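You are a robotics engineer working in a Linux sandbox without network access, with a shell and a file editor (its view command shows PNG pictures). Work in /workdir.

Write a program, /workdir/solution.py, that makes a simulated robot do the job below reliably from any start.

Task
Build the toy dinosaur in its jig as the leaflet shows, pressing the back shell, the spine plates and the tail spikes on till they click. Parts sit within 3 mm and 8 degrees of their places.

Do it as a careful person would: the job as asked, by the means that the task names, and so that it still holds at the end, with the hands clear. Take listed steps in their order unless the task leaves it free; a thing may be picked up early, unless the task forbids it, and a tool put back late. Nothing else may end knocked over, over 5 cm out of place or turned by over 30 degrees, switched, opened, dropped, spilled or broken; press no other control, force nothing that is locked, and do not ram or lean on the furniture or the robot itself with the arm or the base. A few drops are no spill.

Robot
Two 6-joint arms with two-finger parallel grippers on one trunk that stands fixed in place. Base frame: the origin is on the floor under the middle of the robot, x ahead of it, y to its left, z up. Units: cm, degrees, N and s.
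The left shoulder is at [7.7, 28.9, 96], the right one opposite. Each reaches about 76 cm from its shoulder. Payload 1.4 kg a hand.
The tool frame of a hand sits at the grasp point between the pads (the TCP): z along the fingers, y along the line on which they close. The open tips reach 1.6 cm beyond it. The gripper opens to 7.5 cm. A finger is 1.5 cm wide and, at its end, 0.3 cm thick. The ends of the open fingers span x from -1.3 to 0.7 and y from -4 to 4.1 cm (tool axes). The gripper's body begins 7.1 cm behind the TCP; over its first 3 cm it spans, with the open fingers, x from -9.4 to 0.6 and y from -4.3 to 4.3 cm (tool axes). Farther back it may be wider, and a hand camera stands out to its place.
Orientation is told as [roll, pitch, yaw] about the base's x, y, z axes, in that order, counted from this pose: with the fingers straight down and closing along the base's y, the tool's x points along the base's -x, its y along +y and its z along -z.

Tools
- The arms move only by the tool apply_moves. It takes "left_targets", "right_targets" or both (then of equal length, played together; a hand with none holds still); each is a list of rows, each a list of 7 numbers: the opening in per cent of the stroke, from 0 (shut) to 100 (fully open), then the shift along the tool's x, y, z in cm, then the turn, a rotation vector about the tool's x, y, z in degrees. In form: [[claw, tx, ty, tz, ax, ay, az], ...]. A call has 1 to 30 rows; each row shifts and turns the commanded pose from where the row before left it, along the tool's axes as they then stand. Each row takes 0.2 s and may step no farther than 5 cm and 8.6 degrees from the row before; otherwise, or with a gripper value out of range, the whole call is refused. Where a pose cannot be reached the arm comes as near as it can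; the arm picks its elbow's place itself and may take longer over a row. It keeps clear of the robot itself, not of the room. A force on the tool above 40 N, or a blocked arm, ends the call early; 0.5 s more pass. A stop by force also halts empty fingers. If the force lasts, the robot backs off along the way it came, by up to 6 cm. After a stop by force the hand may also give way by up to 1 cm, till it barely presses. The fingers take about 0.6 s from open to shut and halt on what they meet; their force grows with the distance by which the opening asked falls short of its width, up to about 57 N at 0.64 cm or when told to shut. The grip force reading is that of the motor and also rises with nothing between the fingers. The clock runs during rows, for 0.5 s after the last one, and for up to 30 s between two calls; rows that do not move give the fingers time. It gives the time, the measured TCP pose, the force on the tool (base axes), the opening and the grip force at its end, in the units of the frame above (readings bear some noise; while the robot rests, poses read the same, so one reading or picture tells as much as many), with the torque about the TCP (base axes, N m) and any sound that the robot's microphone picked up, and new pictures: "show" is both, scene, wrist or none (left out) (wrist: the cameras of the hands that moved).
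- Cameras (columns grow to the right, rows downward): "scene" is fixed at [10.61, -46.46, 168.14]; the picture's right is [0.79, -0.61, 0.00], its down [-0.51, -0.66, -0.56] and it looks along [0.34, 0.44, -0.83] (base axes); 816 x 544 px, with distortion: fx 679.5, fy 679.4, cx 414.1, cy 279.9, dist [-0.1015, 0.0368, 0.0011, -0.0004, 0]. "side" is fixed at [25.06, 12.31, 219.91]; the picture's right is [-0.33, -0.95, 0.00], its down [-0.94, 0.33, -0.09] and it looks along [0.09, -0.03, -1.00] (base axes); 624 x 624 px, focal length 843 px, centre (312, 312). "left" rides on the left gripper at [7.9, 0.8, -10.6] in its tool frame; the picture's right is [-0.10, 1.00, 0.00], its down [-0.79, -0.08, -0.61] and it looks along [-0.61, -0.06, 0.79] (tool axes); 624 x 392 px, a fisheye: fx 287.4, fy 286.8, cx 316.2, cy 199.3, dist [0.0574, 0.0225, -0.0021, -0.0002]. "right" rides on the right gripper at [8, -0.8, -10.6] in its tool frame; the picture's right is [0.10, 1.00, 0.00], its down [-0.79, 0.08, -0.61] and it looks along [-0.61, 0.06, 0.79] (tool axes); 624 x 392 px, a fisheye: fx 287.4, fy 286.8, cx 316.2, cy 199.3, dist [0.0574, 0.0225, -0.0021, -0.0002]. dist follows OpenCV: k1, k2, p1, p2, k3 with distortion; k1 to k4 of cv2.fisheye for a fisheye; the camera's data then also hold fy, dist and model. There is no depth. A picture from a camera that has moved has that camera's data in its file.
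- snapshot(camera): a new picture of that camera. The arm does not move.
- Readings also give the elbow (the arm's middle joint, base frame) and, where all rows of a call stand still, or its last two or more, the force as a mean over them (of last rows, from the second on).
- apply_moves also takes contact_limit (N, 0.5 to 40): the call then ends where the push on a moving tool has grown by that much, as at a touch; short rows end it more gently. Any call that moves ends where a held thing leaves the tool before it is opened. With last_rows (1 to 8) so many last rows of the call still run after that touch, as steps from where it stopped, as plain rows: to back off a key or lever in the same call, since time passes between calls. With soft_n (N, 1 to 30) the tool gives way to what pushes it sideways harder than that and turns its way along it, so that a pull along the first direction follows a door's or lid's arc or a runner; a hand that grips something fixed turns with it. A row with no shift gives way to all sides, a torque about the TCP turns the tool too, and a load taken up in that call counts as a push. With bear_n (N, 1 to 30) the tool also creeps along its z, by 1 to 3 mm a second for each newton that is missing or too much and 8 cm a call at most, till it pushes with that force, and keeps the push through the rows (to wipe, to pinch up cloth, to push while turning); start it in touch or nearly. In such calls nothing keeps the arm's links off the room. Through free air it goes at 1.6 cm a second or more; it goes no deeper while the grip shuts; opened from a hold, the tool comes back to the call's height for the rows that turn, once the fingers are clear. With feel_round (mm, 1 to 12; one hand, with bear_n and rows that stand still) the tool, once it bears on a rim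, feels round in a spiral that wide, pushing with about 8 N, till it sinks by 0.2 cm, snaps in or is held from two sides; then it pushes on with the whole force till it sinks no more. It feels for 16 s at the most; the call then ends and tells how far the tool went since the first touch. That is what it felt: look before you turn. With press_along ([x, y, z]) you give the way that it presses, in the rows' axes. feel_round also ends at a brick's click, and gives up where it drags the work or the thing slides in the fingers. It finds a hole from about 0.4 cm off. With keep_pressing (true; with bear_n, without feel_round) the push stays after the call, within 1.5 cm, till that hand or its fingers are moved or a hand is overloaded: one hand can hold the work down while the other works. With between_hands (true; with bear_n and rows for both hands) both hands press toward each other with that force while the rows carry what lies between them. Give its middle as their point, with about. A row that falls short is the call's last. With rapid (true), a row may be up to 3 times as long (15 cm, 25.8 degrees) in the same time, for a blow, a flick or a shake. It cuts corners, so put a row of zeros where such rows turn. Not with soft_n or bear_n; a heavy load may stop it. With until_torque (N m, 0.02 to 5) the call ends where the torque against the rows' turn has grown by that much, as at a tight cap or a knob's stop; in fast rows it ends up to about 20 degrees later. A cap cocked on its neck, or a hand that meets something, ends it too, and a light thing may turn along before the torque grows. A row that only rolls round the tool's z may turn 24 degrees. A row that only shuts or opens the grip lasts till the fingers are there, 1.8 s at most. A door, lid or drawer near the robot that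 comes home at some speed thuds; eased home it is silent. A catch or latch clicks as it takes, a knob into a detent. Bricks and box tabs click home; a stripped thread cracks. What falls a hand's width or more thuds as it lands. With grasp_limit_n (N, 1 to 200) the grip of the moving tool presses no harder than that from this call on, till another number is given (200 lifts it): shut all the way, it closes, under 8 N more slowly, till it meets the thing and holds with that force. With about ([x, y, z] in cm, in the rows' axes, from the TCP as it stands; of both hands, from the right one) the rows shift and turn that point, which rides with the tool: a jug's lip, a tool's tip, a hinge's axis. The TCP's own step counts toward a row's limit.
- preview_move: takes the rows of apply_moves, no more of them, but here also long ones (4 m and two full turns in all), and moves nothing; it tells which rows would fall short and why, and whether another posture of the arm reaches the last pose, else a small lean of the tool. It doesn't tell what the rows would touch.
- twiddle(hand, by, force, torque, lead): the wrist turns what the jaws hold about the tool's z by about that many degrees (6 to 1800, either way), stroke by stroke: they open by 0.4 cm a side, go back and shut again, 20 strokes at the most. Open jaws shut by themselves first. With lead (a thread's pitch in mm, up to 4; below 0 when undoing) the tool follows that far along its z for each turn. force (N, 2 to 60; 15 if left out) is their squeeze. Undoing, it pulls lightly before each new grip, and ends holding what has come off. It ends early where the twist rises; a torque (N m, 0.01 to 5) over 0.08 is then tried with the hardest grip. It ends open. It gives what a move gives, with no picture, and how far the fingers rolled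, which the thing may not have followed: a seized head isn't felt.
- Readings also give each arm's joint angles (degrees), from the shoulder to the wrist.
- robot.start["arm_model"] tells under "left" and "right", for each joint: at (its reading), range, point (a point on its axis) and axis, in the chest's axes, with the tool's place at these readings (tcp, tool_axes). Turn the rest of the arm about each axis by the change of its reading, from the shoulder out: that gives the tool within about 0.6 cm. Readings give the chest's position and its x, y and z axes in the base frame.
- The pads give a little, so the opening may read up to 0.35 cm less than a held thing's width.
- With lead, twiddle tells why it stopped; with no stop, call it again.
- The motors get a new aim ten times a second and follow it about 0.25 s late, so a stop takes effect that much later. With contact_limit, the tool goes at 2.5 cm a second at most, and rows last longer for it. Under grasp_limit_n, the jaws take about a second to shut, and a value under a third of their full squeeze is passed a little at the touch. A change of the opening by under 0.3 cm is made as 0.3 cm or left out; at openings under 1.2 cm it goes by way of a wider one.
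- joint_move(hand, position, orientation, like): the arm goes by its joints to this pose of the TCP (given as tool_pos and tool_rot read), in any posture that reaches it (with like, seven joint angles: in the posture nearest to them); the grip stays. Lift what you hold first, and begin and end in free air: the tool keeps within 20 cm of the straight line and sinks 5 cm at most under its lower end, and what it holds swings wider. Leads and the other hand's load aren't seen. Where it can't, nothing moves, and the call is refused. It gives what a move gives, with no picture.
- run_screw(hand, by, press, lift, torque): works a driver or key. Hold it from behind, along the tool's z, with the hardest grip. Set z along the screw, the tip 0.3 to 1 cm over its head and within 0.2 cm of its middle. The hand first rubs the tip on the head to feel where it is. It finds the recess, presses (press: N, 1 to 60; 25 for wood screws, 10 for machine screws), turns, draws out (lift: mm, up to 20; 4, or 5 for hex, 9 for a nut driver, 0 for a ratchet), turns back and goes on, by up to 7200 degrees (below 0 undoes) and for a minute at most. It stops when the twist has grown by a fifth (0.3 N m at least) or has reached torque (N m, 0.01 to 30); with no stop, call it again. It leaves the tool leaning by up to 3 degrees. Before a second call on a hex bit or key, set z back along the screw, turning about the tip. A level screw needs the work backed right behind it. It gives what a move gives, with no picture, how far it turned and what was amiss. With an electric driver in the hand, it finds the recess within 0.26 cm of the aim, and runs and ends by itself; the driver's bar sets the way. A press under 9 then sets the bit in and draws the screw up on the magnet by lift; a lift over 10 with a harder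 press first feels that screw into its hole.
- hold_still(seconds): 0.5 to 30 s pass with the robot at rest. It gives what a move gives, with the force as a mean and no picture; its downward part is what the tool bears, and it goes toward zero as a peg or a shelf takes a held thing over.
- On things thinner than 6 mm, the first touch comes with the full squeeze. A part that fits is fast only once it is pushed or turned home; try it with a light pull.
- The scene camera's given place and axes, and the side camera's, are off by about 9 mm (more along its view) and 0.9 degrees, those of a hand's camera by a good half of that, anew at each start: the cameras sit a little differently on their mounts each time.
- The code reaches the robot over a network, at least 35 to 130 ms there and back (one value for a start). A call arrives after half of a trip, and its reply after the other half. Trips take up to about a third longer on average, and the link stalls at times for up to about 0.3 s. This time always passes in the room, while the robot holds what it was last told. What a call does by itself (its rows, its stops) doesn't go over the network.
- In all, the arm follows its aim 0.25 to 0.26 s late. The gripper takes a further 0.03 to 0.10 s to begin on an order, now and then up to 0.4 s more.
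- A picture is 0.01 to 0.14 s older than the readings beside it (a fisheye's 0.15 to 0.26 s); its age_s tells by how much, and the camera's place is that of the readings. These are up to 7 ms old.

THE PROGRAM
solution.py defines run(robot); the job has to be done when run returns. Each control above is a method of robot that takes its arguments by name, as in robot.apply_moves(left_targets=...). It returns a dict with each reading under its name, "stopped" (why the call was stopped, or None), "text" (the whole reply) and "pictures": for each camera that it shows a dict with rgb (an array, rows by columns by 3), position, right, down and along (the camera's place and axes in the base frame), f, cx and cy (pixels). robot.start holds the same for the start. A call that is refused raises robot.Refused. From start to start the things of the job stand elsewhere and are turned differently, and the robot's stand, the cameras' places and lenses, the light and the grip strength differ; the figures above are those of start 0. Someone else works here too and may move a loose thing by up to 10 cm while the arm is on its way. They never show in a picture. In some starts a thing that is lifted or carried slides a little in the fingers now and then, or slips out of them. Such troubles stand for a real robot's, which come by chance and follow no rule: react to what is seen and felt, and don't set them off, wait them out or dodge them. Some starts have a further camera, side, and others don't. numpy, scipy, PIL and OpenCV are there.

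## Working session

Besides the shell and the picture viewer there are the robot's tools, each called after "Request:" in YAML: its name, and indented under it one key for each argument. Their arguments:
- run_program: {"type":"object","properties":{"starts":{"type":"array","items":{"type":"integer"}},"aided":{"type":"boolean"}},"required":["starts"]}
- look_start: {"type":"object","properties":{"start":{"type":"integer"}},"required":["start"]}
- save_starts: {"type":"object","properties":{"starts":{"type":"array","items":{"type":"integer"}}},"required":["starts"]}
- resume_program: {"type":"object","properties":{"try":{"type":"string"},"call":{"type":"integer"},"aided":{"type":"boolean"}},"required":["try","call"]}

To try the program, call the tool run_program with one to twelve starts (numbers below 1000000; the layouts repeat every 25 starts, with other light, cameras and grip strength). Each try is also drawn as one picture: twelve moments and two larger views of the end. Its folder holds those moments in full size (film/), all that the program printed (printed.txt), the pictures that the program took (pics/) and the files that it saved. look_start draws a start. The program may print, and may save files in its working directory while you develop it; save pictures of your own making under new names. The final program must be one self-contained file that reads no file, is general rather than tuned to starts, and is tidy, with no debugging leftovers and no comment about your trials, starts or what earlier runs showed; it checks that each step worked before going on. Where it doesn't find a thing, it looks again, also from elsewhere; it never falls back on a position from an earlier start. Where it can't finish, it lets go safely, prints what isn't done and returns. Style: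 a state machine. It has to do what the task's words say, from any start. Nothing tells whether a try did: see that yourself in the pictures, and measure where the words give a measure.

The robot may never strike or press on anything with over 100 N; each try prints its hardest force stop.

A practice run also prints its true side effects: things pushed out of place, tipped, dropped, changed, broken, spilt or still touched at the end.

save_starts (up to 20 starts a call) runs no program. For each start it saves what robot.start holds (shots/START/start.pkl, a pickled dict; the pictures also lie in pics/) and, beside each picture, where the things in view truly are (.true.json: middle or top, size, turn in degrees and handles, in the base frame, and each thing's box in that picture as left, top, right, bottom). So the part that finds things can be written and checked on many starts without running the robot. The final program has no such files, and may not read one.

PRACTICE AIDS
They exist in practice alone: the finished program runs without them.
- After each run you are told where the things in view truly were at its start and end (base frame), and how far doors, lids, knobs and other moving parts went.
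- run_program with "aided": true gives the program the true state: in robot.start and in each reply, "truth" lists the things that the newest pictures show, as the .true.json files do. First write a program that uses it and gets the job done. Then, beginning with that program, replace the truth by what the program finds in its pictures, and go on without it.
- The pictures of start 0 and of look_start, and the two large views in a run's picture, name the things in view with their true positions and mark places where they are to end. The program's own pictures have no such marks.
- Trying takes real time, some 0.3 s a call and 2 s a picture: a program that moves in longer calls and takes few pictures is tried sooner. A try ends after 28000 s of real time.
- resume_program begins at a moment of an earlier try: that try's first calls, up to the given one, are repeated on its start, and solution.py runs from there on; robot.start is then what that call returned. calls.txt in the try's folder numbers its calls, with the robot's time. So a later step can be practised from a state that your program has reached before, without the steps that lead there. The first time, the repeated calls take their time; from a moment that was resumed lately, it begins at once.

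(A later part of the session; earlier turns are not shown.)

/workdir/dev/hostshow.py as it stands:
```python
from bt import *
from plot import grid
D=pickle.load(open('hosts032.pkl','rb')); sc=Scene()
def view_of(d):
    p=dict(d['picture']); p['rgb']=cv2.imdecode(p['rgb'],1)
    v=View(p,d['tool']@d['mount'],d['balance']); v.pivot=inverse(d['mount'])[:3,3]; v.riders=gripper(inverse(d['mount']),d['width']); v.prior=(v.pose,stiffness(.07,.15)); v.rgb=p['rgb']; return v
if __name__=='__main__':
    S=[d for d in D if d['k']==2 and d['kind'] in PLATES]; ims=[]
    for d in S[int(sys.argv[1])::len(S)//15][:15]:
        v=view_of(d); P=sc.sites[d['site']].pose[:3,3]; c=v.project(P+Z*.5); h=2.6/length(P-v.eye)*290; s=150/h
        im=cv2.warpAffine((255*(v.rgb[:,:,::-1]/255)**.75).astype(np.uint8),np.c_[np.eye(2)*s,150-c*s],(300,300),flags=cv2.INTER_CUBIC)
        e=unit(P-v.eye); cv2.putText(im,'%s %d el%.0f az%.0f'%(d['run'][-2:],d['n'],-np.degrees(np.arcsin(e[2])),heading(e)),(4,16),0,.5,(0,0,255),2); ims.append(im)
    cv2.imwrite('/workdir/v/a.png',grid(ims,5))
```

```bash
cd /workdir && cat src/c_fitting.py; cat dev/t_host.py
```

```text
# ---------------------------------------------------------------- pictures and fitting

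LENS_CIRCLE = 345
EDGE_SWELL = np.array([0.3, 0.5])
MODEL_ERROR = 0.02
RIM_TRUST = 1


class View:
    """One picture of a hand camera, with the camera's pose in the world."""

    def __init__(self, picture, frame, balance=(0.0, 0.0)):
        rgb = picture["rgb"].astype(np.float32)
        balanced = (rgb + 10) * np.exp(-np.insert(balance, 1, 0.0)).astype(np.float32) - 10
        self.image = balanced + np.maximum(rgb - balanced, 0) * np.clip((rgb - 225) / 30, 0, 1)
        self.focal = np.array([picture["f"], picture.get("fy", picture["f"])])
        self.middle = np.array([picture["cx"], picture["cy"]])
        self.bend = np.r_[picture["dist"][3::-1], 1.0]
        self.size = np.array(self.image.shape[1::-1])
        self.pose = frame
        self.pivot = np.array([0.0, 0.0, 13.0])
        self.prior = None
        self.riders = []

    @property
    def eye(self):
        return self.pose[:3, 3]

    @property
    def blockers(self):
        """The bodies that ride with the camera, placed in the world."""
        return [Body(rider.shape, self.pose @ rider.pose) for rider in self.riders]

    def project(self, points):
        local = (points - self.eye) @ self.pose[:3, :3]
        across = np.maximum(np.hypot(local[..., 0], local[..., 1]), 1e-9)
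        angle = np.minimum(np.arctan2(across, local[..., 2]), 1.5)
        scale = angle * np.polyval(self.bend, angle ** 2) / across
        return local[..., :2] * scale[..., None] * self.focal + self.middle

    def rays(self, pixels):
        flat = (np.asarray(pixels, float) - self.middle) / self.focal
        radius = np.maximum(np.linalg.norm(flat, axis=-1, keepdims=True), 1e-9)
        angle = radius
        for _ in range(8):
            angle = radius / np.polyval(self.bend, angle ** 2)
        return np.concatenate([flat / radius * np.sin(angle), np.cos(angle)], -1) @ self.pose[:3, :3].T

    def on_level(self, pixels, height):
        rays = self.rays(pixels)
        return self.eye + rays * ((height - self.eye[2]) / np.minimum(rays[..., 2:], -1e-3))

    def contains(self, pixels, margin=4):
        inside = ((pixels > margin) & (pixels < self.size - 1 - margin)).all(-1)
        return inside & (np.linalg.norm(pixels - self.size / 2, axis=-1) < LENS_CIRCLE - margin)

    def faces(self, body, within=55):
        return length(body.centre - self.eye) < within and self.contains(self.project(body.centre), -15)

    def sample(self, pixels):
        pixels = pixels.astype(np.float32)
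        return cv2.remap(self.image, pixels[..., 0], pixels[..., 1], cv2.INTER_LINEAR,
                         borderMode=cv2.BORDER_REPLICATE)

    def covered_by(self, bodies):
        """The pixels that the bodies' silhouettes cover."""
        canvas = np.zeros(self.image.shape[:2], np.uint8)
        for body in bodies:
            fill_silhouette(canvas, body.shape, self.project(carry(body.pose, body.shape.corners)))
        return canvas

    def open_pixels(self):
        """The pixels that neither the hand nor the lens's rim hides."""
        pixels = np.mgrid[:self.size[0], :self.size[1]].T
        return self.contains(pixels, 1) & (cv2.dilate(self.covered_by(self.blockers), np.ones((7, 7))) == 0)

    def paints(self):
        """The likeliest paint of each pixel, or -1."""
        smooth = cv2.GaussianBlur(self.image, (0, 0), 0.6)
        cells = chroma_cells(chroma(smooth))
        return np.where(glare(smooth) > 0.5, GLARE, LIKELIEST_PAINT[cells[..., 0], cells[..., 1]])


def fill_silhouette(canvas, shape, pixels):
    for piece in np.split((np.clip(pixels, -3000, 3000) * 8).astype(np.int32), shape.breaks):
        cv2.fillConvexPoly(canvas, cv2.convexHull(piece), 1, shift=3)
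    return canvas


def first_hit(bodies, eye, rays):
    """Distance, paint and index of the body that each ray meets first."""
    depth, paint, which = np.full(len(rays), np.inf), np.full(len(rays), -1), np.full(len(rays), -1)
    for index, body in enumerate(bodies):
        to_centre = body.centre - eye
        ahead, spare = rays @ to_centre, to_centre @ to_centre - body.shape.radius ** 2
        near = np.nonzero((spare < 0) | (ahead > 0) & (ahead ** 2 > spare))[0]
        if len(near):
            met, colour = body.shape.first_hit(carry(inverse(body.pose), eye), rays[near] @ body.pose[:3, :3])
            first = met < depth[near]
            near = near[first]
            depth[near], paint[near], which[near] = met[first], colour[first], index
    return depth, paint, which


def share_in_sight(body, eye, others):
    """How much of a body the others leave to be seen from a point."""
    skin = body.shape.skin[::len(body.shape.skin) // 30 + 1]
    rays = unit(0.9 * carry(body.pose, skin) + 0.1 * body.centre - eye)
    return np.mean(first_hit([body, *others], eye, rays)[2] == 0)


class Outline:
    """The points of a body's contour that a view should show, and the edges found near them."""

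    def __init__(self, view, body, scene, most=400):
        self.view, self.body, shape = view, body, body.shape
        eye = carry(inverse(body.pose), view.eye)
        start, end = shape.vertices[shape.edges[:, 0]], shape.vertices[shape.edges[:, 1]]
        facing = ((eye - start)[:, None] * shape.sides).sum(2) > 0
        edge = np.nonzero(np.where(shape.is_rim, facing[:, 0], facing[:, 0] != facing[:, 1]))[0]
        start, end = start[edge], end[edge]
        spans = np.cumsum(np.linalg.norm(unit(start - eye) - unit(end - eye), axis=1)) * view.focal[0]
        self.spacing = max(1.5, spans[-1] / (3 * most))
        marks = np.arange(self.spacing / 2, spans[-1], self.spacing)
        slot = np.searchsorted(spans, marks)
        share = 1 - (spans[slot] - marks) / np.diff(spans, prepend=0)[slot]
        edge, along = edge[slot], (end - start)[slot]
        points = start[slot] + along * share[:, None]
        rim = shape.is_rim[edge]
        outward = unit(np.cross(along, points - eye))
        hint = np.where(rim[:, None], shape.sides[edge, 1], shape.sides[edge].sum(1))
        outward *= np.sign((outward * hint).sum(1))[:, None]
        outward = outward @ body.pose[:3, :3].T

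        world = carry(body.pose, points)
        keep = np.nonzero(view.contains(view.project(world)))[0]
        keep = keep[self._visible(world[keep], outward[keep], rim[keep], shape.edge_paints[edge[keep]], scene)]
        if len(keep) > most:
            self.spacing *= len(keep) / most
            keep = keep[np.linspace(0, len(keep) - 1, most).astype(int)]
        self.points, self.edge, self.share, self.rim = points[keep], edge[keep], share[keep], rim[keep]
        self.paint = shape.edge_paints[self.edge]
        self.pixels = view.project(world[keep])
        tangent = unit(view.project(world[keep] + 0.01 * unit(along[keep]) @ body.pose[:3, :3].T) - self.pixels)
        normals = tangent[:, ::-1] * [1, -1]
        push = view.project(world[keep] + 0.01 * outward[keep]) - self.pixels
        self.normals = normals * np.sign((normals * push).sum(1))[:, None]
        self.swell = np.zeros(2)  # pixels by which the silhouette and the rims seem to lie outward
        self.trust = np.where(self.rim, RIM_TRUST if isinstance(body, Part) else 1, 1)
        self.support = np.zeros(len(keep))

    def __len__(self):
        return len(self.points)

    def _visible(self, world, outward, rim, paint, scene):
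        eye = self.view.eye
        distance = np.linalg.norm(world - eye, axis=1)
        pixel = distance / self.view.focal[0]
        step = outward * (np.where(rim, 0.8, 1.6) * pixel)[:, None]
        bodies = [self.body] + [b for b in scene if b is not self.body] + self.view.blockers
        hits = first_hit(bodies, eye, unit(np.vstack([world - step, world + step]) - eye))
        (near, far), (own_paint, other_paint), (owner, other) = (h.reshape(2, -1) for h in hits)
        slack = 0.12 + 6 * pixel
        clear = (owner == 0) & (own_paint == paint) & (far > distance - slack)
        return clear & np.where(rim, (near > distance - slack) & (other == 0) & (other_paint == paint),
                                (other_paint != paint) & (near > distance - 3 * slack))

    def search(self, reach):
        """Finds the likeliest edges within reach (pixels) along each normal."""
        step = 0.5 if reach <= 8 else 1.0
        gap = int(round(2 / step))
        offsets = np.arange(-reach - 3, reach + 3.01, step)
        line = self.pixels[:, None] + offsets[:, None] * self.normals[:, None]
        side = (self.normals[:, ::-1] * [1, -1])[:, None]
        profile = sum(self.view.sample(line + k * side) for k in (-1, 0, 1)) / 3
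        slope = ndimage.gaussian_filter1d(profile, 0.8 / step, axis=1, order=1) / step
        inner, outer = np.roll(profile, gap, 1), np.roll(profile, -gap, 1)
        grey = slope.mean(2)
        strength = np.sqrt(0.5 * grey ** 2 + 2 * ((slope - grey[..., None]) ** 2).sum(2))
        contrast = strength / ((inner + outer).mean(2) / 2 + 25)
        within, beyond = paint_match(inner, self.paint[:, None], 0.6), paint_match(outer, self.paint[:, None])
        score = contrast ** 2 / (contrast ** 2 + 0.03 ** 2) * np.where(
            self.rim[:, None], within * (grey < 0), within * (1 - 0.8 * beyond))
        before, after = np.roll(strength, 1, 1), np.roll(strength, -1, 1)
        score *= (strength > before) & (strength >= after) & (np.abs(offsets) <= reach)
        score *= self.view.contains(line, 1)
        best = np.argsort(-score, axis=1)[:, :3]
        refined = offsets + step * np.clip((after - before) / np.maximum(
            4 * strength - 2 * (before + after), 1e-6), -0.5, 0.5)
        self.found = np.take_along_axis(refined, best, 1)
        self.scores = np.take_along_axis(score, best, 1)

    def equations(self, spread):
        """World points, their pixel gradients, the misses and the weights at this spread."""
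        view, world = self.view, carry(self.body.pose, self.points)
        pixels = view.project(world + 1e-3 * np.vstack([np.zeros(3), np.eye(3)])[:, None])
        across = ((pixels - self.pixels) * self.normals).sum(2)
        gradient = (across[1:] - across[0]).T * 1e3
        misses = self.found - (across[0] + self.swell[self.rim * 1])[:, None]
        spread = np.hypot(spread, MODEL_ERROR * np.linalg.norm(gradient, axis=1))
        odds = self.scores * np.exp(-0.5 * (misses / spread[:, None]) ** 2)
        self.support = odds.max(1)
        total = odds.sum(1) + 1e-12
        weight = total / (total + 0.15) * min(self.spacing, 8) / 8 / (0.45 * spread) ** 2 * self.trust
        return world, gradient, (odds * misses).sum(1) / total, weight


def adjust(outlines, free, spread):
    """One Gauss-Newton step on the free views and bodies. Returns their joint weight matrix."""
    size = 6 * len(free)
    normal, rhs = np.eye(size + 2 * len(outlines)) * 1e-6, np.zeros(size + 2 * len(outlines))
    slots = {id(item): 6 * k for k, item in enumerate(free)}
    for k, outline in enumerate(outlines):
        world, gradient, miss, weight = outline.equations(spread)
        swells = [size + 2 * k, size + 2 * k + 1]
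        columns, blocks = list(swells), [np.c_[~outline.rim, outline.rim]]
        for item, sign in ((outline.body.root, 1), (outline.view, -1)):
            if id(item) in slots:
                lever = np.radians(np.cross(world - carry(item.pose, item.pivot), gradient))
                columns += range(slots[id(item)], slots[id(item)] + 6)
                blocks += [sign * gradient, sign * lever]
        jacobian = np.hstack(blocks)
        normal[np.ix_(columns, columns)] += jacobian.T @ (jacobian * weight[:, None])
        rhs[columns] += jacobian.T @ (miss * weight)
        normal[swells, swells] += EDGE_SWELL ** -2
        rhs[swells] -= outline.swell * EDGE_SWELL ** -2
    for k, item in enumerate(free):
        expected, weights = item.prior
        normal[6 * k:6 * k + 6, 6 * k:6 * k + 6] += weights
        rhs[6 * k:6 * k + 6] += weights @ twist_between(item.pose, expected, item.pivot)
    step = np.linalg.solve(normal, rhs)
    for k, item in enumerate(free):
        item.pose = twisted(item.pose, step[6 * k:6 * k + 6], carry(item.pose, item.pivot))
    for outline, change in zip(outlines, step[size:].reshape(-1, 2)):
        outline.swell += change
    return normal


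def fit(pairs, free, scene, reaches=(10, 4), most=400):
    """Moves the free views and bodies till each (view, body) pair's contour lies on the edges."""
    for reach in reaches:
        outlines = [o for o in (Outline(view, body, scene, most) for view, body in pairs) if len(o)]
        for outline in outlines:
            outline.search(reach)
        for spread in np.geomspace(0.6 * reach, max(0.8, 0.12 * reach), 6):
            normal = adjust(outlines, free, spread)
    covariance = np.linalg.inv(normal)
    for k, item in enumerate(free):
        item.covariance = covariance[6 * k:6 * k + 6, 6 * k:6 * k + 6]
    return outlines


def support(outlines, body=None):
    """The share of the expected contour that the pictures bear out."""
    chosen = [o for o in outlines if body is None or o.body is body]
    return sum(o.support.sum() * o.spacing for o in chosen) / max(sum(len(o) * o.spacing for o in chosen), 20)


def pan_onto(view, bodies, scene, reach):
    """Turns the view by the shift of the whole picture that puts most contour on edges."""
    outlines = [o for o in (Outline(view, body, scene, 150) for body in bodies) if len(o)]
    if not outlines:
        return
    for outline in outlines:
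        outline.search(reach)
    normals, found, pixels = (np.vstack([getattr(o, key) for o in outlines]) for key in ("normals", "found", "pixels"))
    scores = np.vstack([o.scores * o.spacing for o in outlines])
    shifts = np.array(list(itertools.product(np.arange(-reach, reach + 1, 2.0), repeat=2)))
    votes = (scores * np.exp(-0.5 * ((found - (shifts @ normals.T)[..., None]) / 4) ** 2)).max(2).sum(1)
    middle = pixels.mean(0)
    turn = np.degrees(np.cross(view.rays(middle + shifts[votes.argmax()]), view.rays(middle)))
    view.pose = twisted(view.pose, np.r_[0, 0, 0, turn], view.eye)
from hostshow import *
import hostshow, lib
def scene_of(d):
    sc=Scene(); sc.leaflet.pose=d['leaflet']; sc.leaflet.shape=make_leaflet((.6,.6,0))
    for (name,frame,held,sname,fixed),(_,after,*_r),k in zip(d['before'],d['after'],d['sites']):
        p=Part(name,after if held or _r[0] else frame); sc.parts.append(p)
        if k is not None and not _r[0]: p.move_to(frame,sc.sites[k]); sc.sites[k].done=fixed
    return sc
def err(d,sc):
    site=sc.sites[d['site']]; h=site.host.part; m=match(d['truth'],h.name,h.pose)
    if m is None or m[3]>4: return None
    lever=site.pose[1,3]-h.centre[1]
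    return np.r_[10*(m[0][0]-np.radians(m[1])*lever+(site.pose[0,3]-h.centre[0]+lever*np.tan(np.radians((heading(h.pose[:3,0]))%180-90)))),10*m[0][1]]
def run(variant,S):
    R=[]
    for d in S:
        sc=scene_of(d); v=view_of(d); site=sc.sites[d['site']]; q=variant(d,sc,v,site.host.part); e=err(d,sc)
        if e is None: continue
        shift=10*twist_between(d['tool'],v.pose@inverse(d['mount']))[:2]
        R.append((np.degrees(np.arcsin(unit(v.eye-site.pose[:3,3])[2])),site.host.name=='back shell',*e,*shift,q,d['n']))
    return np.array(R)
def report(name,R):
    o=[name]
    for back in (1,0):
      for lo,hi in ((0,25),(25,40),(40,90)):
        m=(R[:,0]>lo)&(R[:,0]<=hi)&(R[:,1]==back)
        if m.sum(): e=R[m,2:4]; o.append('%s%d(%d) x%.1f±%.1f y%.1f±%.1f'%('HB'[back],hi,m.sum(),e[:,0].mean(),e[:,0].std(),e[:,1].mean(),e[:,1].std()))
    Z_=np.array(ZZ); o.append("sw %s z %.2f %.2f"%(np.mean(SW,0)[:2].round(2),Z_[Z_[:,0]==1,1].mean(),Z_[Z_[:,0]==0,1].mean())) if SW else 0; SW.clear(); ZZ.clear()
    print(*o,'bad',(np.abs(R[:,2:4]).max(1)>2).sum(),'q%.2f'%R[:,6].mean(),sep=' | ',flush=True)
SW=[]; ZZ=[]
def v0(d,sc,v,h):
    h.root.pose=[p for p in d['after'] if p[0]==h.root.name][0][1]; return 0
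def make(rim=1,z=.03,starts=(0,),reaches=(10,5),roll=6,ys=.15):
    def variant(d,sc,v,h):
        lib.RIM_TRUST=rim; root=h.root; bodies=sc.bodies(); group=[p for p in sc.parts if p.root is root]; fits=[]
        seat=sc.steps[0][0].local@(np.eye(4) if root.name=='belly' else root.site.local)
        root.prior=(seat,stiffness([.08,ys,z],[.4,1,1]) if root.name=='belly' else stiffness([.15,ys+.03,z],[.7,roll,2.5]))
        for y in starts:
            root.pose=shifted(seat,Y*y); fits.append((support(fit([(v,p) for p in group],[root],bodies,reaches)),root.pose))
        q,root.pose=max(fits,key=lambda f:f[0])
        O=fit([(v,p) for p in sc.bench+group],[v,root],bodies,(4,3)); SW.extend(np.r_[o.swell,o.body.name=="back"] for o in O if o.body is h and o.rim.sum()>8); ZZ.append((root.name=="belly",10*twist_between(seat,root.pose,sc.sites[d["site"]].local[:3,3])[2])); return q
    return variant
S=[d for d in D if d['kind'] in PLATES and ('| back' in d['text'] or '| tail' in d['text'] or '| head' in d['text']) and len(d['before'])==len(d['sites'])]
if __name__=='__main__':
    print(len(S)); S=S[::2]
    for a in sys.argv[1:]: report(a,run(eval(a),S))
```

```bash
cd /workdir && cat src/i_planning.py; sed -n '/^class Body/,$p' src/a_geometry.py; sed -n '/^class Part/,/^class [A-Z]/p' src/b1_models.py | head -60
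```

```text
# ---------------------------------------------------------------- grasps and plans

# Per kind of part, the ways to pinch it: (centre, closing axis, width, spots of the pad, penalty).
# A spot of the pad is given by its x and its distance from the fingertip.
DEEP, SHALLOW = [(-0.1, 0.65)], [(0, 0.35)]
CORNERS = [(0.5, 0.2), (-0.5, 0.2)]
PINCHES = {
    "belly": [((x, 0, -0.6), Y, 5.4, DEEP, 0.15 * abs(x)) for x in (0, -1.5, 1.5)],
    "back": [((x, 0, 0.7), Y, 5.35, [(-0.1, 0.45)], 0.2 * abs(x)) for x in (0, -1, 1, -2.5, 2.5)],
    "leg": [((0.885, 0, 4.2), Y, 2.58, DEEP, 0), ((1.2, 0, 4.4), Y, 2.58, [(0, 0.6)], 0.2),
            ((0.51, 0, 4.4), X, 2.52, SHALLOW, 0.5),
            *(((0.84, 0, 3.0), rotation(Z * angle) @ X, width, DEEP, 2.0)
              for angle, width in ((0, 1.7), (30, 2.0), (-30, 2.0), (90, 2.3)))],
    "head": [((2.9, 0, 1.3), Y, 1.95, DEEP, 0), ((1.2, 0, 1.3), Y, 2.2, DEEP, 0.4),
             ((4.9, 0, 1.12), Y, 2.14, SHALLOW, 0.8), ((4.6, 0, 1.12), Z, 2.2, DEEP, 2.0)],
    "tail": [((3.0, 0, 1.1), Y, 2.1, DEEP, 0), ((5.2, 0, 0.9), Y, 1.85, DEEP, 0.4),
             ((8.4, 0, 0.95), Y, 3.19, SHALLOW, 0.8), ((8.4, 0, 0.72), Z, 1.45, DEEP, 2.0)],
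    "spike": [((0, 0, 0.82), Y, 1.2, SHALLOW, 0)],
    **{kind: [((0, 0, 1.05), Y, 0.5, DEEP, 0), ((0, 0, 0.466 * high[2]), X, 2 * high[0], SHALLOW + CORNERS, 1.5)]
       for kind in PLATES for high in [SHAPES[kind].bounds[1]]}}
# Pinches that will do only for moving a part to a better spot.
ROUGH_PINCHES = {
    "belly": [((x, 0, -0.6), Y, 5.4, DEEP, 1) for x in (-4.3, 4.3)],
    "back": [((x, 0, 0.7), Y, 5.3, [(-0.1, 0.45)], 1) for x in (-4.3, 4.3)],
    "leg": [((0.85, 0, z), rotation(Z * angle) @ X, 2.0, SHALLOW, 0.5) for z in (0.6, 1.8) for angle in (0, 45, 90, 135)]
    + [((0.6, 0, 2.85), Z, 5.7, SHALLOW, 1)],
    "head": [((6.3, 0, 0.95), Y, 1.85, SHALLOW, 1), ((1.0, 0, 1.4), Z, 2.7, DEEP, 2), ((3.2, 0, 1.25), Z, 1.85, DEEP, 1.5)],
    "tail": [((1.0, 0, 1.3), Y, 2.3, DEEP, 1), ((10.6, 0, 0.9), Y, 3.19, SHALLOW, 1), ((3.0, 0, 1.1), Z, 2.2, DEEP, 1.5)],
    "spike": [((0, 0, 0.97), Z, 3.21, SHALLOW, 0.5), ((0, 0, 1.3), Y, 1.0, SHALLOW, 1), ((0, 0, 0.2), Y, 1.2, SHALLOW, 0.3)],
    **{kind: [((0, 0, (high[2] - 0.7) / 2), Z, high[2] + 0.7, CORNERS, 1)]
       for kind in PLATES for high in [SHAPES[kind].bounds[1]]}}
FINGER_GAP = 0.45
HOVER = 2.5
REGRASP_COST = 4.0
# Who takes a part and how, and where it goes. If that is a site, the pose is relative to the site.
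Move = collections.namedtuple("Move", "cost part arm grasp site pose")


class Grasp:
    """The tool's pose in a part's frame, and the width of the part there. A rough grasp may shift the part."""

    def __init__(self, frame, width, penalty=0.0, rough=False):
        self.frame, self.width, self.penalty, self.rough = frame, width, penalty, rough
        self.opening = min(max(width + 2 * FINGER_GAP, 1.5), STROKE)


def pinching(centre, axis, spots, tilts):
    """The poses of the tool, at each tilt about the closing axis, that put a spot of the pads on a centre."""
    approach = unit(np.cross(np.cross(axis, -Z if abs(axis[2]) < 0.9 else X), axis))
    for (x, bite), y, tilt in itertools.product(spots, (axis, -axis), tilts):
        z = rotation(axis * tilt) @ approach
        yield pose(centre, np.c_[np.cross(y, z), y, z]) @ pose((-x, 0, bite - FINGERTIP)), bite


@functools.cache
def grasps_of(kind):
    found = []
    for centre, axis, width, spots, penalty in PINCHES[kind]:
        finger = FINGER_POINTS + Y * width / 2
        points = np.vstack([finger, finger * [1, -1, 1], PALM_POINTS])
        for frame, bite in pinching(centre, axis, spots, np.arange(0, 360, 7.5)):
            if SHAPES[kind].clearance(carry(frame, points), 0).min() > -0.13:
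                if width < 1.5 and frame[2, 2] < 0:
                    lowest = carry(frame, finger[finger[:, 2] > 1])[:, 2].min()
                    frame = shifted(frame, Z * max((0.1 if kind == "spike" else 0.4) - lowest, 0))
                found.append(Grasp(frame, width, penalty + 2 * max(0.3 - bite, 0)))
    return found


def rough_grasps(part):
    """Grasps of a lying part whose closing axis is askew, so that the part turns as the fingers shut."""
    found, ground = [], carry(part.pose, part.shape.corners)[:, 2].min()
    for centre, axis, width, spots, penalty in PINCHES[part.name] + ROUGH_PINCHES[part.name]:
        centre, lengthwise, axis = carry(part.pose, centre), width > 2.8 and abs(axis[2]) > 0.9, part.pose[:3, :3] @ axis
        yaws = (0, -12, 12) if lengthwise else (0, -16, 16, -32, 32)
        for yaw, skew in itertools.product(yaws, (0, -11, 11, -22, 22)):
            closing = rotation(Z * (heading(axis) + yaw)) @ rotation(Y * skew) @ X
            askew = min(angle_between(closing, axis), angle_between(closing, -axis))
            if askew < 40:
                span = width + 0.45 * (width * (1 / np.cos(np.radians(askew)) - 1) + 1.5 * np.tan(np.radians(abs(yaw))))
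                tips = np.vstack(mirrored([(PAD_EDGE, span / 2 + FINGER_GAP + 0.36, FINGERTIP)]))
                for tool, bite in pinching(centre, closing, spots, range(-50, 51, 10)):
                    lift = max(ground + 0.1 - carry(tool, tips)[:, 2].min(), 0)
                    if lift < bite + 0.1:
                        found.append(Grasp(inverse(part.pose) @ shifted(tool, Z * lift), span,
                                           penalty + (askew / 22) ** 2 + 4 * lift + 0.5, rough=True))
    return found


def pokes_of(kind):
    """The poses of the shut fingers, in a part's frame, in which their tips rest on its top, across any slot there."""
    top = pose(Z * SHAPES[kind].bounds[1, 2])
    return [Grasp(top @ turned(Z * yaw) @ turned(Y * pitch) @ DOWN @ pose(-Z * FINGERTIP), 0)
            for yaw, pitch in itertools.product(range(0, 360, 15), range(-30, 31, 10))
            if kind != "back" or 45 <= yaw % 180 <= 135]


def way_up(tool):
    """The steepest way out that lies in the plane of the pads."""
    return unit(Z - tool[2, 1] * tool[:3, 1])


def sunk_depth(part, frame, tool):
    """How far the fingertips reach below the top of the part."""
    return carry(frame, part.shape.corners)[:, 2].max() - carry(tool, FINGER_POINTS)[:, 2].min()


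def hover_height(part, frame, grasp, site):
    """How far above its place the hand stands clear, with or without the part."""
    return max(sunk_depth(part, frame, frame @ grasp.frame), 0 if site is None else ENTRIES[part.name].clear) + HOVER


def thinned(items, most):
    return items[::1 + len(items) // most]


class Planner:
    """Finds the hand and the grasp that take a part to a site, by way of other places if need be.

    Costs come as tables with a row per arm and a column per grasp; inf marks what can't be done.
    """

    def __init__(self, scene, arms, part, grasps):
        self.scene, self.arms, self.part, self.grasps = scene, arms, part, grasps

    def costs(self, frame, site=None, among=True, most_skew=25):
        """The cost of holding the part at a pose."""
        tools = frame @ np.array([grasp.frame for grasp in self.grasps])
        lean = np.degrees(np.arccos(np.clip(-tools[:, 2, 2], -1, 1)))
        skew = np.degrees(np.arcsin(np.abs(tools[:, 2, 1]) - 1e-9))
        allowed = among & np.tile((lean < 62) & (skew < most_skew), (2, 1))
        costs = np.where(allowed, (lean / 45) ** 2 + (2 * skew / most_skew) ** 2, np.inf)
        bodies = self.scene.bodies(self.part) + [Body(self.part.shape, frame)]
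        for arm, cost in zip(self.arms, costs):
            for height in (0, 1):
                live = np.nonzero(np.isfinite(cost))[0]
                if len(live):
                    frames = tools[live]
                    for tool, k in zip(frames, live if height else []):
                        tool[:3, 3] += way_up(tool) * hover_height(self.part, frame, self.grasps[k], site)
                    cost[live] += reach(arm, frames, self.scene)[1] * (1.5 - height)
            for k in np.nonzero(np.isfinite(cost))[0]:
                cost[k] += self.grasps[k].penalty + self.tightness(arm, tools[k], self.grasps[k], bodies)
        return costs

    def tightness(self, arm, tool, grasp, bodies):
        """The cost of the little room that the hand has at a grasp and on the way out of it."""
        points, needs = hand_points(arm, grasp.opening)
        lifts = way_up(tool) * np.array([0, 0.6, 1.3, 2.2, 3.4, 5])[:, None, None]
        gap = room(carry(tool, points) + lifts, needs, bodies, 0.35).min()
        if gap < (-0.1 if self.part.name == "spike" else -0.04):
            return np.inf
        shut = carry(tool, hand_points(arm, grasp.width * (grasp.width > 1))[0]) + lifts[:3]
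        others = room(shut, needs, [body for body in bodies[:-1] if body.name != "mat"], 0.6).min()
        blind = share_in_sight(bodies[-1], carry(tool, arm.mount[:3, 3]), bodies[:-1]) < 0.2
        return np.inf if others < 0.03 else 2 * (1 - gap / 0.35) ** 2 + 5 * (1 - others / 0.6) ** 2 + 3 * blind

    def poses_in(self, site):
        turns = [turned(Z * yaw) for yaw in range(0, 360, 15)] if self.part.name == "spike" else twins(self.part.name)
        return [site.pose @ turn for turn in turns]

    def on_mat(self, attitude, near, margin):
        """The poses of the part, turned about the vertical from an attitude, on free spots of the mat, nearest first."""
        shape = self.part.shape
        lying = pose(rot=attitude) @ pose(-shape.centre)
        lying = shifted(lying, -Z * carry(lying, shape.corners)[:, 2].min())
        spots = np.array(list(itertools.product((-13, -10.5, -2, 4, 10), range(-44, 36, 4), [0])))
        found, others = [], [body for body in self.scene.bodies(self.part) if body.name != "mat"]
        for spot in spots[np.argsort(np.linalg.norm(spots - near, axis=1))]:
            frames = np.array([pose(spot, rotation(Z * yaw)) @ lying for yaw in range(0, 360, 30)])
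            skins = carry(frames, shape.skin[::3])
            inside = (skins[..., :2] - margin > MAT_EDGES[::2]) & (skins[..., :2] + margin < MAT_EDGES[1::2])
            found += list(frames[inside.all((1, 2)) & (room(skins, np.zeros(1), others, margin, -np.inf) >= margin)])
        return found

    def stops(self, target):
        """(site, pose) of the places where the part may be set down the right way up, the nearest first."""
        if self.part.name in PLATES:
            spare = [site for site in self.scene.sites if site.takes(self.part.name) and site.kind != self.part.name]
            return [(site, frame) for site in spare for frame in self.poses_in(site)]
        upright = rotation(turn_onto(RESTS[self.part.name][0], -Z))
        return [(None, frame) for frame in self.on_mat(upright, (self.part.centre + 2 * target.pose[:3, 3]) / 3, 1.0)]

    def move(self, costs, site, frame, more=0.0):
        arm, grasp = np.unravel_index(np.argmin(costs), costs.shape)
        return Move(costs.min() + more, self.part, self.arms[arm], self.grasps[grasp], site,
                    frame if site is None else inverse(site.pose) @ frame)

    def ends(self, target):
        """The cost of holding the part in the target, for each of its poses there."""
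        return np.array([self.costs(frame, target) for frame in self.poses_in(target)])

    def plan(self, target, start, ends, direct=True):
        """The first move of the cheapest way with one stop at most, given the cost of taking the part up."""
        end = ends.min(0)
        best = cheapest(self.move(start + costs, target, frame, 0 if direct else np.inf)
                        for costs, frame in zip(ends, self.poses_in(target)))
        if best.cost > start.min() + end.min() + REGRASP_COST + 1:
            among, tried = (start < start.min() + 3) | (end < end.min() + 3), 0
            for site, frame in self.stops(target):
                costs = self.costs(frame, site, among)
                best = cheapest([best, self.move(start + costs, site, frame, (costs + end).min() + REGRASP_COST)])
                tried += 1 if np.isfinite(best.cost) else 0.1
                if tried > 40:
                    break
        return best

    def mover(self, start):
        """A planner for the handiest few grasps, rough ones too, and the cost of taking the part up by them."""
        grasps = self.grasps
        if self.part.site is None and all(arm.held is None for arm in self.arms):
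            rough = Planner(self.scene, self.arms, self.part, rough_grasps(self.part))
            grasps, start = grasps + rough.grasps, np.hstack([start, rough.costs(self.part.pose)])
        best = np.unique(np.argsort(start, axis=1)[:, :12])
        return Planner(self.scene, self.arms, self.part, [grasps[k] for k in best]), start[:, best]

    def detour(self, target, start, ends):
        """The move to a place from which there is a plan; failing that, one that tips the part toward upright."""
        mover, start = self.mover(start)
        if not np.isfinite(start).any():
            return mover.move(start, None, self.part.pose)
        stops, onward = thinned(self.stops(target), 60), ends.min(0)
        tables = [self.costs(frame, site) for site, frame in stops]
        for costs in tables:
            onward = np.minimum(onward, costs + (costs + ends.min(0)).min() + REGRASP_COST)
        if self.part.site is None:
            stops += [(None, frame) for frame in self.on_mat(self.part.pose[:3, :3], target.pose[:3, 3], 2.0)[:480:5]]
        moves = [mover.move(start + np.inf, None, self.part.pose)]
        for site, frame in stops:
            costs = start + mover.costs(frame, site, np.isfinite(start))
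            if np.isfinite(costs).any():
                rest = (self.costs(frame, site, np.isfinite(onward)) + onward).min()
                moves.append(mover.move(costs, site, frame, rest + REGRASP_COST))
        best = cheapest(moves)
        return best if np.isfinite(best.cost) else mover.tumble(start)

    def tumble(self, start):
        """The move that lets the part go just over the mat, as nearly upright as the hand can turn it."""
        attitude, moves = self.part.pose[:3, :3], [self.move(start + np.inf, None, self.part.pose)]
        turn = turn_onto(attitude @ RESTS[self.part.name][0], -Z)
        for angle in range(int(min(length(turn), 100)), -10, -10):
            for frame in self.on_mat(rotation(unit(turn) * angle) @ attitude, np.zeros(3), 2.0)[:300:7]:
                for height in (0.2, 0.8):
                    costs = start + self.costs(shifted(frame, Z * height), None, np.isfinite(start), 55)
                    moves.append(self.move(costs, None, shifted(frame, Z * height), 3 * height + 50))
            if np.isfinite(cheapest(moves).cost):
                break
        return cheapest(moves)


def cheapest(moves):
    return min(moves, key=lambda move: move.cost)


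def next_move(scene, arms, parts, target):
    """The first move toward filling a site with one of these parts. Its cost is inf if there is none."""
    planners = [Planner(scene, arms, part, grasps_of(part.name)) for part in parts]
    ends = planners[0].ends(target)
    starts = [(planner, planner.costs(planner.part.pose, planner.part.site)) for planner in planners]
    starts.sort(key=lambda pair: min((pair[1] + ends).min(), pair[1].min() + REGRASP_COST + 10))
    for method, (planner, start) in itertools.product((Planner.plan, Planner.detour), starts):
        move = method(planner, target, start, ends)
        if np.isfinite(move.cost):
            break
    return move
class Body:
    """A shape at a pose. Fitting moves it about its pivot, held by its prior."""

    def __init__(self, shape, frame, name=""):
        self.shape, self.pose, self.name = shape, frame, name
        self.pivot = shape.centre
        self.prior = None

    @property
    def centre(self):
        return carry(self.pose, self.shape.centre)

    @property
    def root(self):
        """The body that this one moves with."""
        return self
class Part(Body):
    """A piece of the toy. It lies loose, is held, or sits in a site."""

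    def __init__(self, kind, frame):
        self.site = None
        super().__init__(SHAPES[kind], frame, kind)
        self.paint = self.shape.paints[0]
        self.lies_flat = False
        self.quality = 0.0

    @property
    def fixed(self):
        return self.site is not None and self.site.done

    @property
    def root(self):
        return self.site.host.part.root if self.fixed and self.site.snaps else self

    @property
    def pose(self):
        return self.own_pose if self.root is self else self.site.pose

    @pose.setter
    def pose(self, frame):
        self.own_pose = frame

    def move_to(self, frame, site=None):
        if self.site is not None:
            self.site.part, self.site.done = None, False
        self.pose, self.site, self.lies_flat = frame, site, False
        if site is not None:
            site.part = self
```

```bash
cd /workdir && cat src/e_arm.py; cat ex/zlog.py ex/exp7.py
```

```text
# ---------------------------------------------------------------- arms

JOINT_STIFFNESS = np.radians([8000, 8000, 8000, 1000, 1000, 1000])  # N cm per degree
JOINT_FRICTION = np.array([0.18, 0.78, 0.5, 0.35, 0.3, 0.25])  # degrees by which a joint trails
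RELUCTANCE = np.array([0.3, 0.15, 0.2, 0.03, 0.03, 0.03])  # of each joint, to take part in a fine correction
FIX_WEIGHTS = np.array([1, 1, 0.5, 0, 0, 0.2])
GEAR_PLAY = 0.15
STROKE = 7.5
ROW_SHIFT, ROW_TURN = 3.5, 8.0
BALL_RADII = np.array([5, 6, 5, 4.7, 4.7, 5, 4.6, 4.2, 8, 4.5, 2])
LINK_BALLS = slice(0, 8)


class Calibration:
    """Where the tool truly is at given joint readings: a Kalman filter on the arm's flaws.

    Each joint has an offset, a passing drift, a flex under gravity and gear play.
    The arm's base and the tool each have a small twist besides.
    """

    DRIFT = np.array([0.1, 0.1, 0.12, 0.2, 0.15, 0.15])

    def __init__(self, chain, base):
        self.chain, self.base, self.tip = chain, base, np.eye(4)
        self.flaws = np.array([np.zeros(6), np.zeros(6), [0, 0.02, 0.015, 0.05, 0.05, 0],
                               [-GEAR_PLAY, 0, 0, 0, -0.07, -0.05]])
        self.covariance = np.diag(np.r_[0.8, 0.8, 0.8, 3, 3, 3, self.DRIFT, 0, 0.01, 0.01, 0.02, 0.02, 0,
                                        0.04, 0, 0, 0, 0.04, 0.04, 2.5, 2.5, 1.2, 0.4, 0.8, 1.5,
                                        0.15, 0.15, 0.15, 0.4, 0.4, 0.4] ** 2)
        self.angles, self.play = chain.home, np.zeros(6)

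    def _terms(self, angles):
        tool, points, axes = self.chain.joints(angles)
        masses = np.repeat((tool[..., :3, 3] - 9 * tool[..., :3, 2])[..., None, :], 6, -2)
        masses[..., 1, :] = (masses[..., 1, :] + points[..., 2, :]) / 2
        load = (axes * np.cross(masses - points, -Z)).sum(-1)
        return np.stack(np.broadcast_arrays(1.0, 1.0, load, self.play), -2)

    def _bend(self, angles):
        return (self.flaws * self._terms(angles)).sum(-2)

    def tool(self, angles):
        return self.base @ self.chain.forward(angles + self._bend(angles)) @ self.tip

    def balls(self, angles):
        """The centres of balls, of BALL_RADII, that cover the arm's links and its hand."""
        tool, points, _ = self.chain.joints(angles + self._bend(angles))
        shoulder, elbow, wrist, motor = np.moveaxis(points[..., 1:5, :], -2, 0)
        hand = np.moveaxis(carry(tool, [(-4.4, 0, -16.6), (-4.4, 0, -7), (0, 0, -1), (8, 0, -10.6)]), -2, 0)
        centres = [(shoulder + elbow) / 2, *np.linspace(elbow, wrist, 5), hand[0] + 6.5 * unit(motor - hand[0]), *hand]
        return carry(self.base, np.stack(centres, -2))

    def solve(self, goal, near=None):
        """Joint readings that put the tool at a pose in the world, and by how much they miss it."""
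        bent, miss = self.chain.solve(inverse(self.base) @ goal @ inverse(self.tip), near, self.chain.usable)
        return bent - self._bend(bent - self._bend(bent)), miss

    def advance(self, angles):
        """Takes in a new reading."""
        moved, self.angles = angles - self.angles, angles
        self.play = np.clip(self.play + moved / GEAR_PLAY, -1, 1)
        keep = np.ones(len(self.covariance))
        keep[6:12] = np.exp(-np.abs(moved) / 10 - 0.02)
        self.flaws[1] *= keep[6:12]
        self.covariance *= np.outer(keep, keep)
        self.covariance[6:12, 6:12] += np.diag(self.DRIFT ** 2 * (1 - keep[6:12] ** 2))

    def _sensitivity(self):
        tool, shoulder = self.tool(self.angles), carry(self.base, self.chain.points[0])
        jacobian = np.kron(np.eye(2), self.base[:3, :3]) @ self.chain.jacobian(self.angles + self._bend(self.angles))[1]
        base = np.eye(6)
        base[:3, 3:] = np.radians(np.cross(np.eye(3), tool[:3, 3] - shoulder)).T
        return np.hstack([*(jacobian * term for term in self._terms(self.angles)), base,
                          np.kron(np.eye(2), tool[:3, :3])])

    def doubt(self):
        """The covariance of the tool's pose."""
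        sensitivity = self._sensitivity()
        return sensitivity @ self.covariance @ sensitivity.T

    def learn(self, tool, covariance):
        """Takes in the tool's pose as fitted to a picture, with doubt() as its prior."""
        doubt = self.doubt()
        gain = self.covariance @ self._sensitivity().T @ np.linalg.inv(doubt)
        self.covariance -= gain @ (doubt - covariance) @ gain.T
        for _ in range(3):
            step = gain @ twist_between(self.tool(self.angles), tool)
            self.flaws += step[:24].reshape(4, 6)
            self.base = twisted(self.base, step[24:30], carry(self.base, self.chain.points[0]))
            self.tip = self.tip @ pose(step[30:33], rotation(step[33:]))


def camera_pose(picture):
    left, _, right = np.linalg.svd(np.array([picture["right"], picture["down"], picture["along"]]).T)
    return pose(picture["position"], left @ right)


class Arm:
    """Moves one hand by its joints and keeps track of where it is and what it holds."""

    def __init__(self, robot, side, base):
        self.robot, self.side = robot, side
        self.chain = Chain(robot.start, side)
        self.calibration = Calibration(self.chain, base)
        self.mount = inverse(read_pose(robot.start, side)) @ camera_pose(robot.start["pictures"][side])
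        self.balance = np.zeros(2)
        self.opening = STROKE
        self.held = self.grasp = self.partner = None
        self.sag, self.drag = np.zeros(6), np.zeros(6)
        self.sounds = []
        self.read(robot.start)
        self.command = self.angles

    @property
    def angles(self):
        return self.calibration.angles

    @property
    def pose(self):
        """The tool's pose in the world, as last seen and carried on by the readings."""
        return self.calibration.tool(self.angles)

    def read(self, reply):
        self.reply, self.width = reply, reply[self.side + "_width"]
        self.sounds += re.findall("snap|pop", str(reply.get("heard")))
        rough = np.array(reply[self.side + "_joint angles"])[MOTORS]
        self.calibration.advance(self.chain.solve(read_pose(reply, self.side), rough)[0])
        if self.held is not None:
            self.held.pose = self.pose @ self.grasp

    def solve(self, goal):
        return self.calibration.solve(goal, self.angles)[0]

    def follow(self, postures, pace=1.0, **options):
        """Commands the joints through these postures. Returns whether they got to the last."""
        rows, reached = [], []
        for posture in np.clip(postures, *self.chain.usable):
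            start = reached[-1] if reached else self.command
            count = 1
            while True:
                between = np.linspace(start, posture, count + 1)
                frames = self.chain.forward(between)
                steps = [inverse(a) @ b for a, b in zip(frames, frames[1:])]
                steps = np.array([np.r_[step[:3, 3], rotation_vector(step[:3, :3])] for step in steps])
                excess = (np.linalg.norm(steps.reshape(-1, 2, 3), axis=2) / [ROW_SHIFT, ROW_TURN]).max() / pace
                if excess <= 1:
                    break
                count = int(count * excess) + 1
            rows += [[100 * self.opening / STROKE, *step] for step in steps.round(5).tolist()]
            reached += list(between[1:])
        for first in range(0, len(rows), 30):
            self.read(self.robot.apply_moves(**{self.side + "_targets": rows[first:first + 30]},
                                             **{"show": "none", **options}))
            self.command = reached[min(first + 30, len(rows)) - 1]
            if self.reply["stopped"] or "out of reach" in self.reply["text"]:
                self.command = self.angles + (0 if self.reply["stopped"] else self.sag)
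                return False
        return True

    def resync(self):
        """In free air, makes the robot's commanded pose the one that is reckoned with here."""
        frame = self.chain.forward(self.command)
        rot = frame @ DOWN
        turns = np.degrees([np.arctan2(rot[2, 1], rot[2, 2]), -np.arcsin(rot[2, 0]), np.arctan2(rot[1, 0], rot[0, 0])])
        self.read(self.robot.joint_move(hand=self.side, position=frame[:3, 3].tolist(), orientation=turns.tolist(),
                                        like=np.insert(self.command, 2, 0).tolist()))

    def line(self, goal):
        """Postures along the straight line from the tool's pose to the goal."""
        twist = twist_between(self.pose, goal)
        count = int(max(length(twist[:3]) / 1.5, length(twist[3:]) / 6)) + 1
        return self.solve(np.array([blend(self.pose, goal, (k + 1) / count) for k in range(count)]))

    def go(self, postures, gain=0.5, **options):
        """Goes through the postures, commanding ahead by what the joints lose to friction and sag."""
        commands, last = [], self.angles
        for posture in postures:
            self.drag = np.clip(self.drag + (posture - last) / 0.3, -1, 1)
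            commands.append(posture + self.sag + self.drag * JOINT_FRICTION)
            last = posture
        arrived = self.follow(commands, **options)
        if arrived:
            self.sag = np.clip(self.sag + gain * (last - self.angles), -4, 4)
        return arrived

    def step(self, goal, **options):
        """Goes straight to a pose in the world."""
        return self.go(self.line(goal), **options)

    def jacobian(self, point):
        """The shift of a point of the tool, and its turn, per degree of each joint, in world axes."""
        tool, jacobian = self.chain.jacobian(self.angles)
        jacobian[:3] += np.radians(np.cross(jacobian[3:].T, tool[:3, :3] @ point)).T
        return np.kron(np.eye(2), self.calibration.base[:3, :3]) @ jacobian

    def fixing(self, twist, point):
        """The turns of the joints, mostly of the wrist's, that shift and yaw a point of the tool a little."""
        jacobian = self.jacobian(point)
        weighted = jacobian.T * FIX_WEIGHTS ** 2
        return np.linalg.solve(weighted @ jacobian + np.diag(RELUCTANCE ** 2), weighted @ twist)

    def creep(self, twist, fix, point):
        """Moves the command on by a small twist, and by a fix that is left to the wrist.

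        Shoulder and elbow stick and slip whenever they reverse, so they are kept going one way.
        """
        step = np.linalg.solve(self.jacobian(point), twist) + self.fixing(fix, point)
        drag, self.drag = self.drag, np.clip(self.drag + step / 0.3, -1, 1)
        return self.follow([self.command + step + (self.drag - drag) * JOINT_FRICTION])

    def pushing(self, force, point):
        """By how much the command must lead the joints to press with a force at a point of the tool."""
        return np.degrees(force @ self.jacobian(point)[:3]) / JOINT_STIFFNESS

    def swinging(self, shift, point):
        """The turns of the wrist's joints that shift a point of the tool sideways, whatever its height does."""
        jacobian = self.jacobian(point)[[0, 1, 5], 3:] * [[1], [1], [0.2]]
        turns = np.linalg.solve(jacobian.T @ jacobian + 1e-3 * np.eye(3), jacobian.T @ np.r_[shift[:2], 0])
        return np.r_[0, 0, 0, turns]

    def push(self, force, point, turns=0.0):
        """Pushes straight down with a point of the tool, from wherever it has got to, while joints turn."""
        self.drag = np.clip(self.drag + turns / 0.3, -1, 1)
        goal = self.angles + turns + self.sag + self.drag * JOINT_FRICTION + self.pushing(-Z * force, point)
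        return self.follow([(self.command + goal) / 2, goal])

    def grip(self, opening, **options):
        self.opening = float(np.clip(opening, 0, STROKE))
        return self.follow([self.command] * 2, **options)

    def view(self):
        """A new picture, from where the camera is believed to be."""
        self.follow([self.command], show="wrist")
        view = View(self.reply["pictures"][self.side], self.pose @ self.mount, self.balance)
        view.pivot = inverse(self.mount)[:3, 3]
        view.riders = gripper(inverse(self.mount), self.width)
        view.prior = (view.pose, np.linalg.inv(self.calibration.doubt()))
        return view

    def calibrate_mount(self):
        """Finds where the camera sits on the hand, from the fingers at several openings."""
        weights = stiffness(0.5, 0.4)
        for opening in (STROKE, 5.0, 3.0, 1.5):
            self.grip(opening)
            view = self.view()
            view.pose, view.riders = self.mount, []
            view.prior = (self.mount, weights)
            fingers = gripper(np.eye(4), self.width)
            fit([(view, finger) for finger in fingers[:2]], [view], fingers, (20, 10, 4, 3))
            self.mount, weights = view.pose, np.linalg.inv(view.covariance)


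# ---- development harness (not part of the final program)
import pickle, time, traceback, os, glob, io
np.set_printoptions(precision=2, suppress=True, linewidth=200)
_run = run
class Recorder:
    def __init__(self, robot):
        self.robot, self.start, self.Refused = robot, robot.start, robot.Refused
        self.file = open('replies.pkl', 'wb'); self.n = 0; self.pics = 0; self.log = open('log.txt', 'w'); self.time = 0
        pickle.dump(robot.start, self.file)
    def __getattr__(self, name):
        def call(**kw):
            if self.n > globals().get('LIMIT', 4500): raise RuntimeError('call limit')
            try: reply = getattr(self.robot, name)(**kw)
            except self.Refused as e:
                pickle.dump((name, kw, str(e)), self.file); note('REFUSED', name, str(e)[:200]); raise
            self.n += 1; self.pics += len(reply.get('pictures', {})); self.time = reply.get('time')
            slim = dict(reply); slim['pictures'] = {k: {a: (cv2.imencode('.png', b, [cv2.IMWRITE_PNG_COMPRESSION, 1])[1] if a == 'rgb' else b) for a, b in p.items()} for k, p in reply.get('pictures', {}).items()}
            pickle.dump((name, kw, slim), self.file); self.file.flush()
            if reply.get('stopped') or reply.get('heard') or 'out of reach' in reply['text']:
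                note('  !', name, reply.get('stopped'), reply.get('heard'), reply['text'][:reply['text'].find('time:')][:260].replace('\n', ' '))
            return reply
        return call
def note(*words):
    print('%d %.0fs' % (REC.n, REC.time or 0), *words, file=REC.log, flush=True)
def pictures(): return REC.n
def show(t): return '[%s|%s]' % (' '.join('%.1f' % (10 * v) for v in t[:3]), ' '.join('%.1f' % v for v in t[3:]))
class Saver(pickle.Pickler):
    def persistent_id(self, o):
        if o is REC: return ('robot',)
        if isinstance(o, type) and globals().get(o.__name__) is o: return ('class', o.__name__)
        if isinstance(o, Shape):
            for k, v in SHAPES.items():
                if v is o: return ('shape', k)
        if isinstance(o, dict) and 'pictures' in o and 'text' in o: return ('reply', {k: v for k, v in o.items() if k != 'pictures'})
class Loader(pickle.Unpickler):
    def persistent_load(self, p):
        return REC if p[0] == 'robot' else globals()[p[1]] if p[0] == 'class' else SHAPES[p[1]] if p[0] == 'shape' else p[1]
def checkpoint(builder, state):
    note('STATE', state.__name__, 'cpu %.0f' % time.process_time())
    if state.__name__ in ('prepare', 'survey'): return
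    with open('states.pkl', 'ab') as f:
        b = io.BytesIO(); Saver(b).dump(builder); pickle.dump((REC.n, REC.time, state.__name__, b.getvalue()), f)
def saved(path):
    with open(path, 'rb') as f:
        while True:
            try: yield pickle.load(f)
            except EOFError: return
def run(robot):
    global REC
    REC = Recorder(robot); t0 = time.time()
    try:
        if robot.start['time'] > 0:
            REC.time = robot.start['time']
            for path in sorted(glob.glob('/workdir/runs/*/states.pkl'), key=os.path.getmtime)[::-1]:
                hit = [s for s in saved(path) if abs(s[1] - REC.time) < .06]
                if hit:
                    builder = Loader(io.BytesIO(hit[0][3])).load()
                    if any(np.abs(np.array(robot.start[a.side + '_joint angles'])[MOTORS] - a.angles).max() > 1 for a in builder.arms): continue
                    for a in builder.arms: a.__dict__.setdefault('sounds', []); a.chain.__dict__.setdefault('usable', (np.maximum(a.chain.low + 0.5, [-180, -180, 21, -90, 10, -180]), a.chain.high - 0.5))
                    for h in builder.hands.values(): h.lead = np.zeros(3); h.trace = []
                    for s in builder.scene.sites: s.__dict__.setdefault('snaps', s.__dict__.get('clicks'))
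                    builder.__dict__.setdefault('may_press', True); builder.setbacks = 0; builder.move = builder.move if hit[0][2] in ('fetch', 'deliver') else None
                    if 'hack' in globals(): hack(builder, hit[0][0])
                    REC.n = hit[0][0]; builder.run(getattr(builder, hit[0][2])); break
            else: print('no checkpoint at', REC.time)
        else: _run(REC)
    except Exception: note(traceback.format_exc()); print(traceback.format_exc()[-200:])
    print('calls %d pics %d sim %.0f cpu %.0f wall %.0f' % (REC.n, REC.pics, REC.time or 0, time.process_time(), time.time() - t0))
def belief(scene, arm):
    with open('beliefs.pkl', 'ab') as f:
        pickle.dump((REC.n, arm.side, arm.pose, [(p.name, p.pose, p is arm.held, p.site and p.site.name, bool(p.fixed)) for p in scene.parts]), f)


LIMIT = 3200
```

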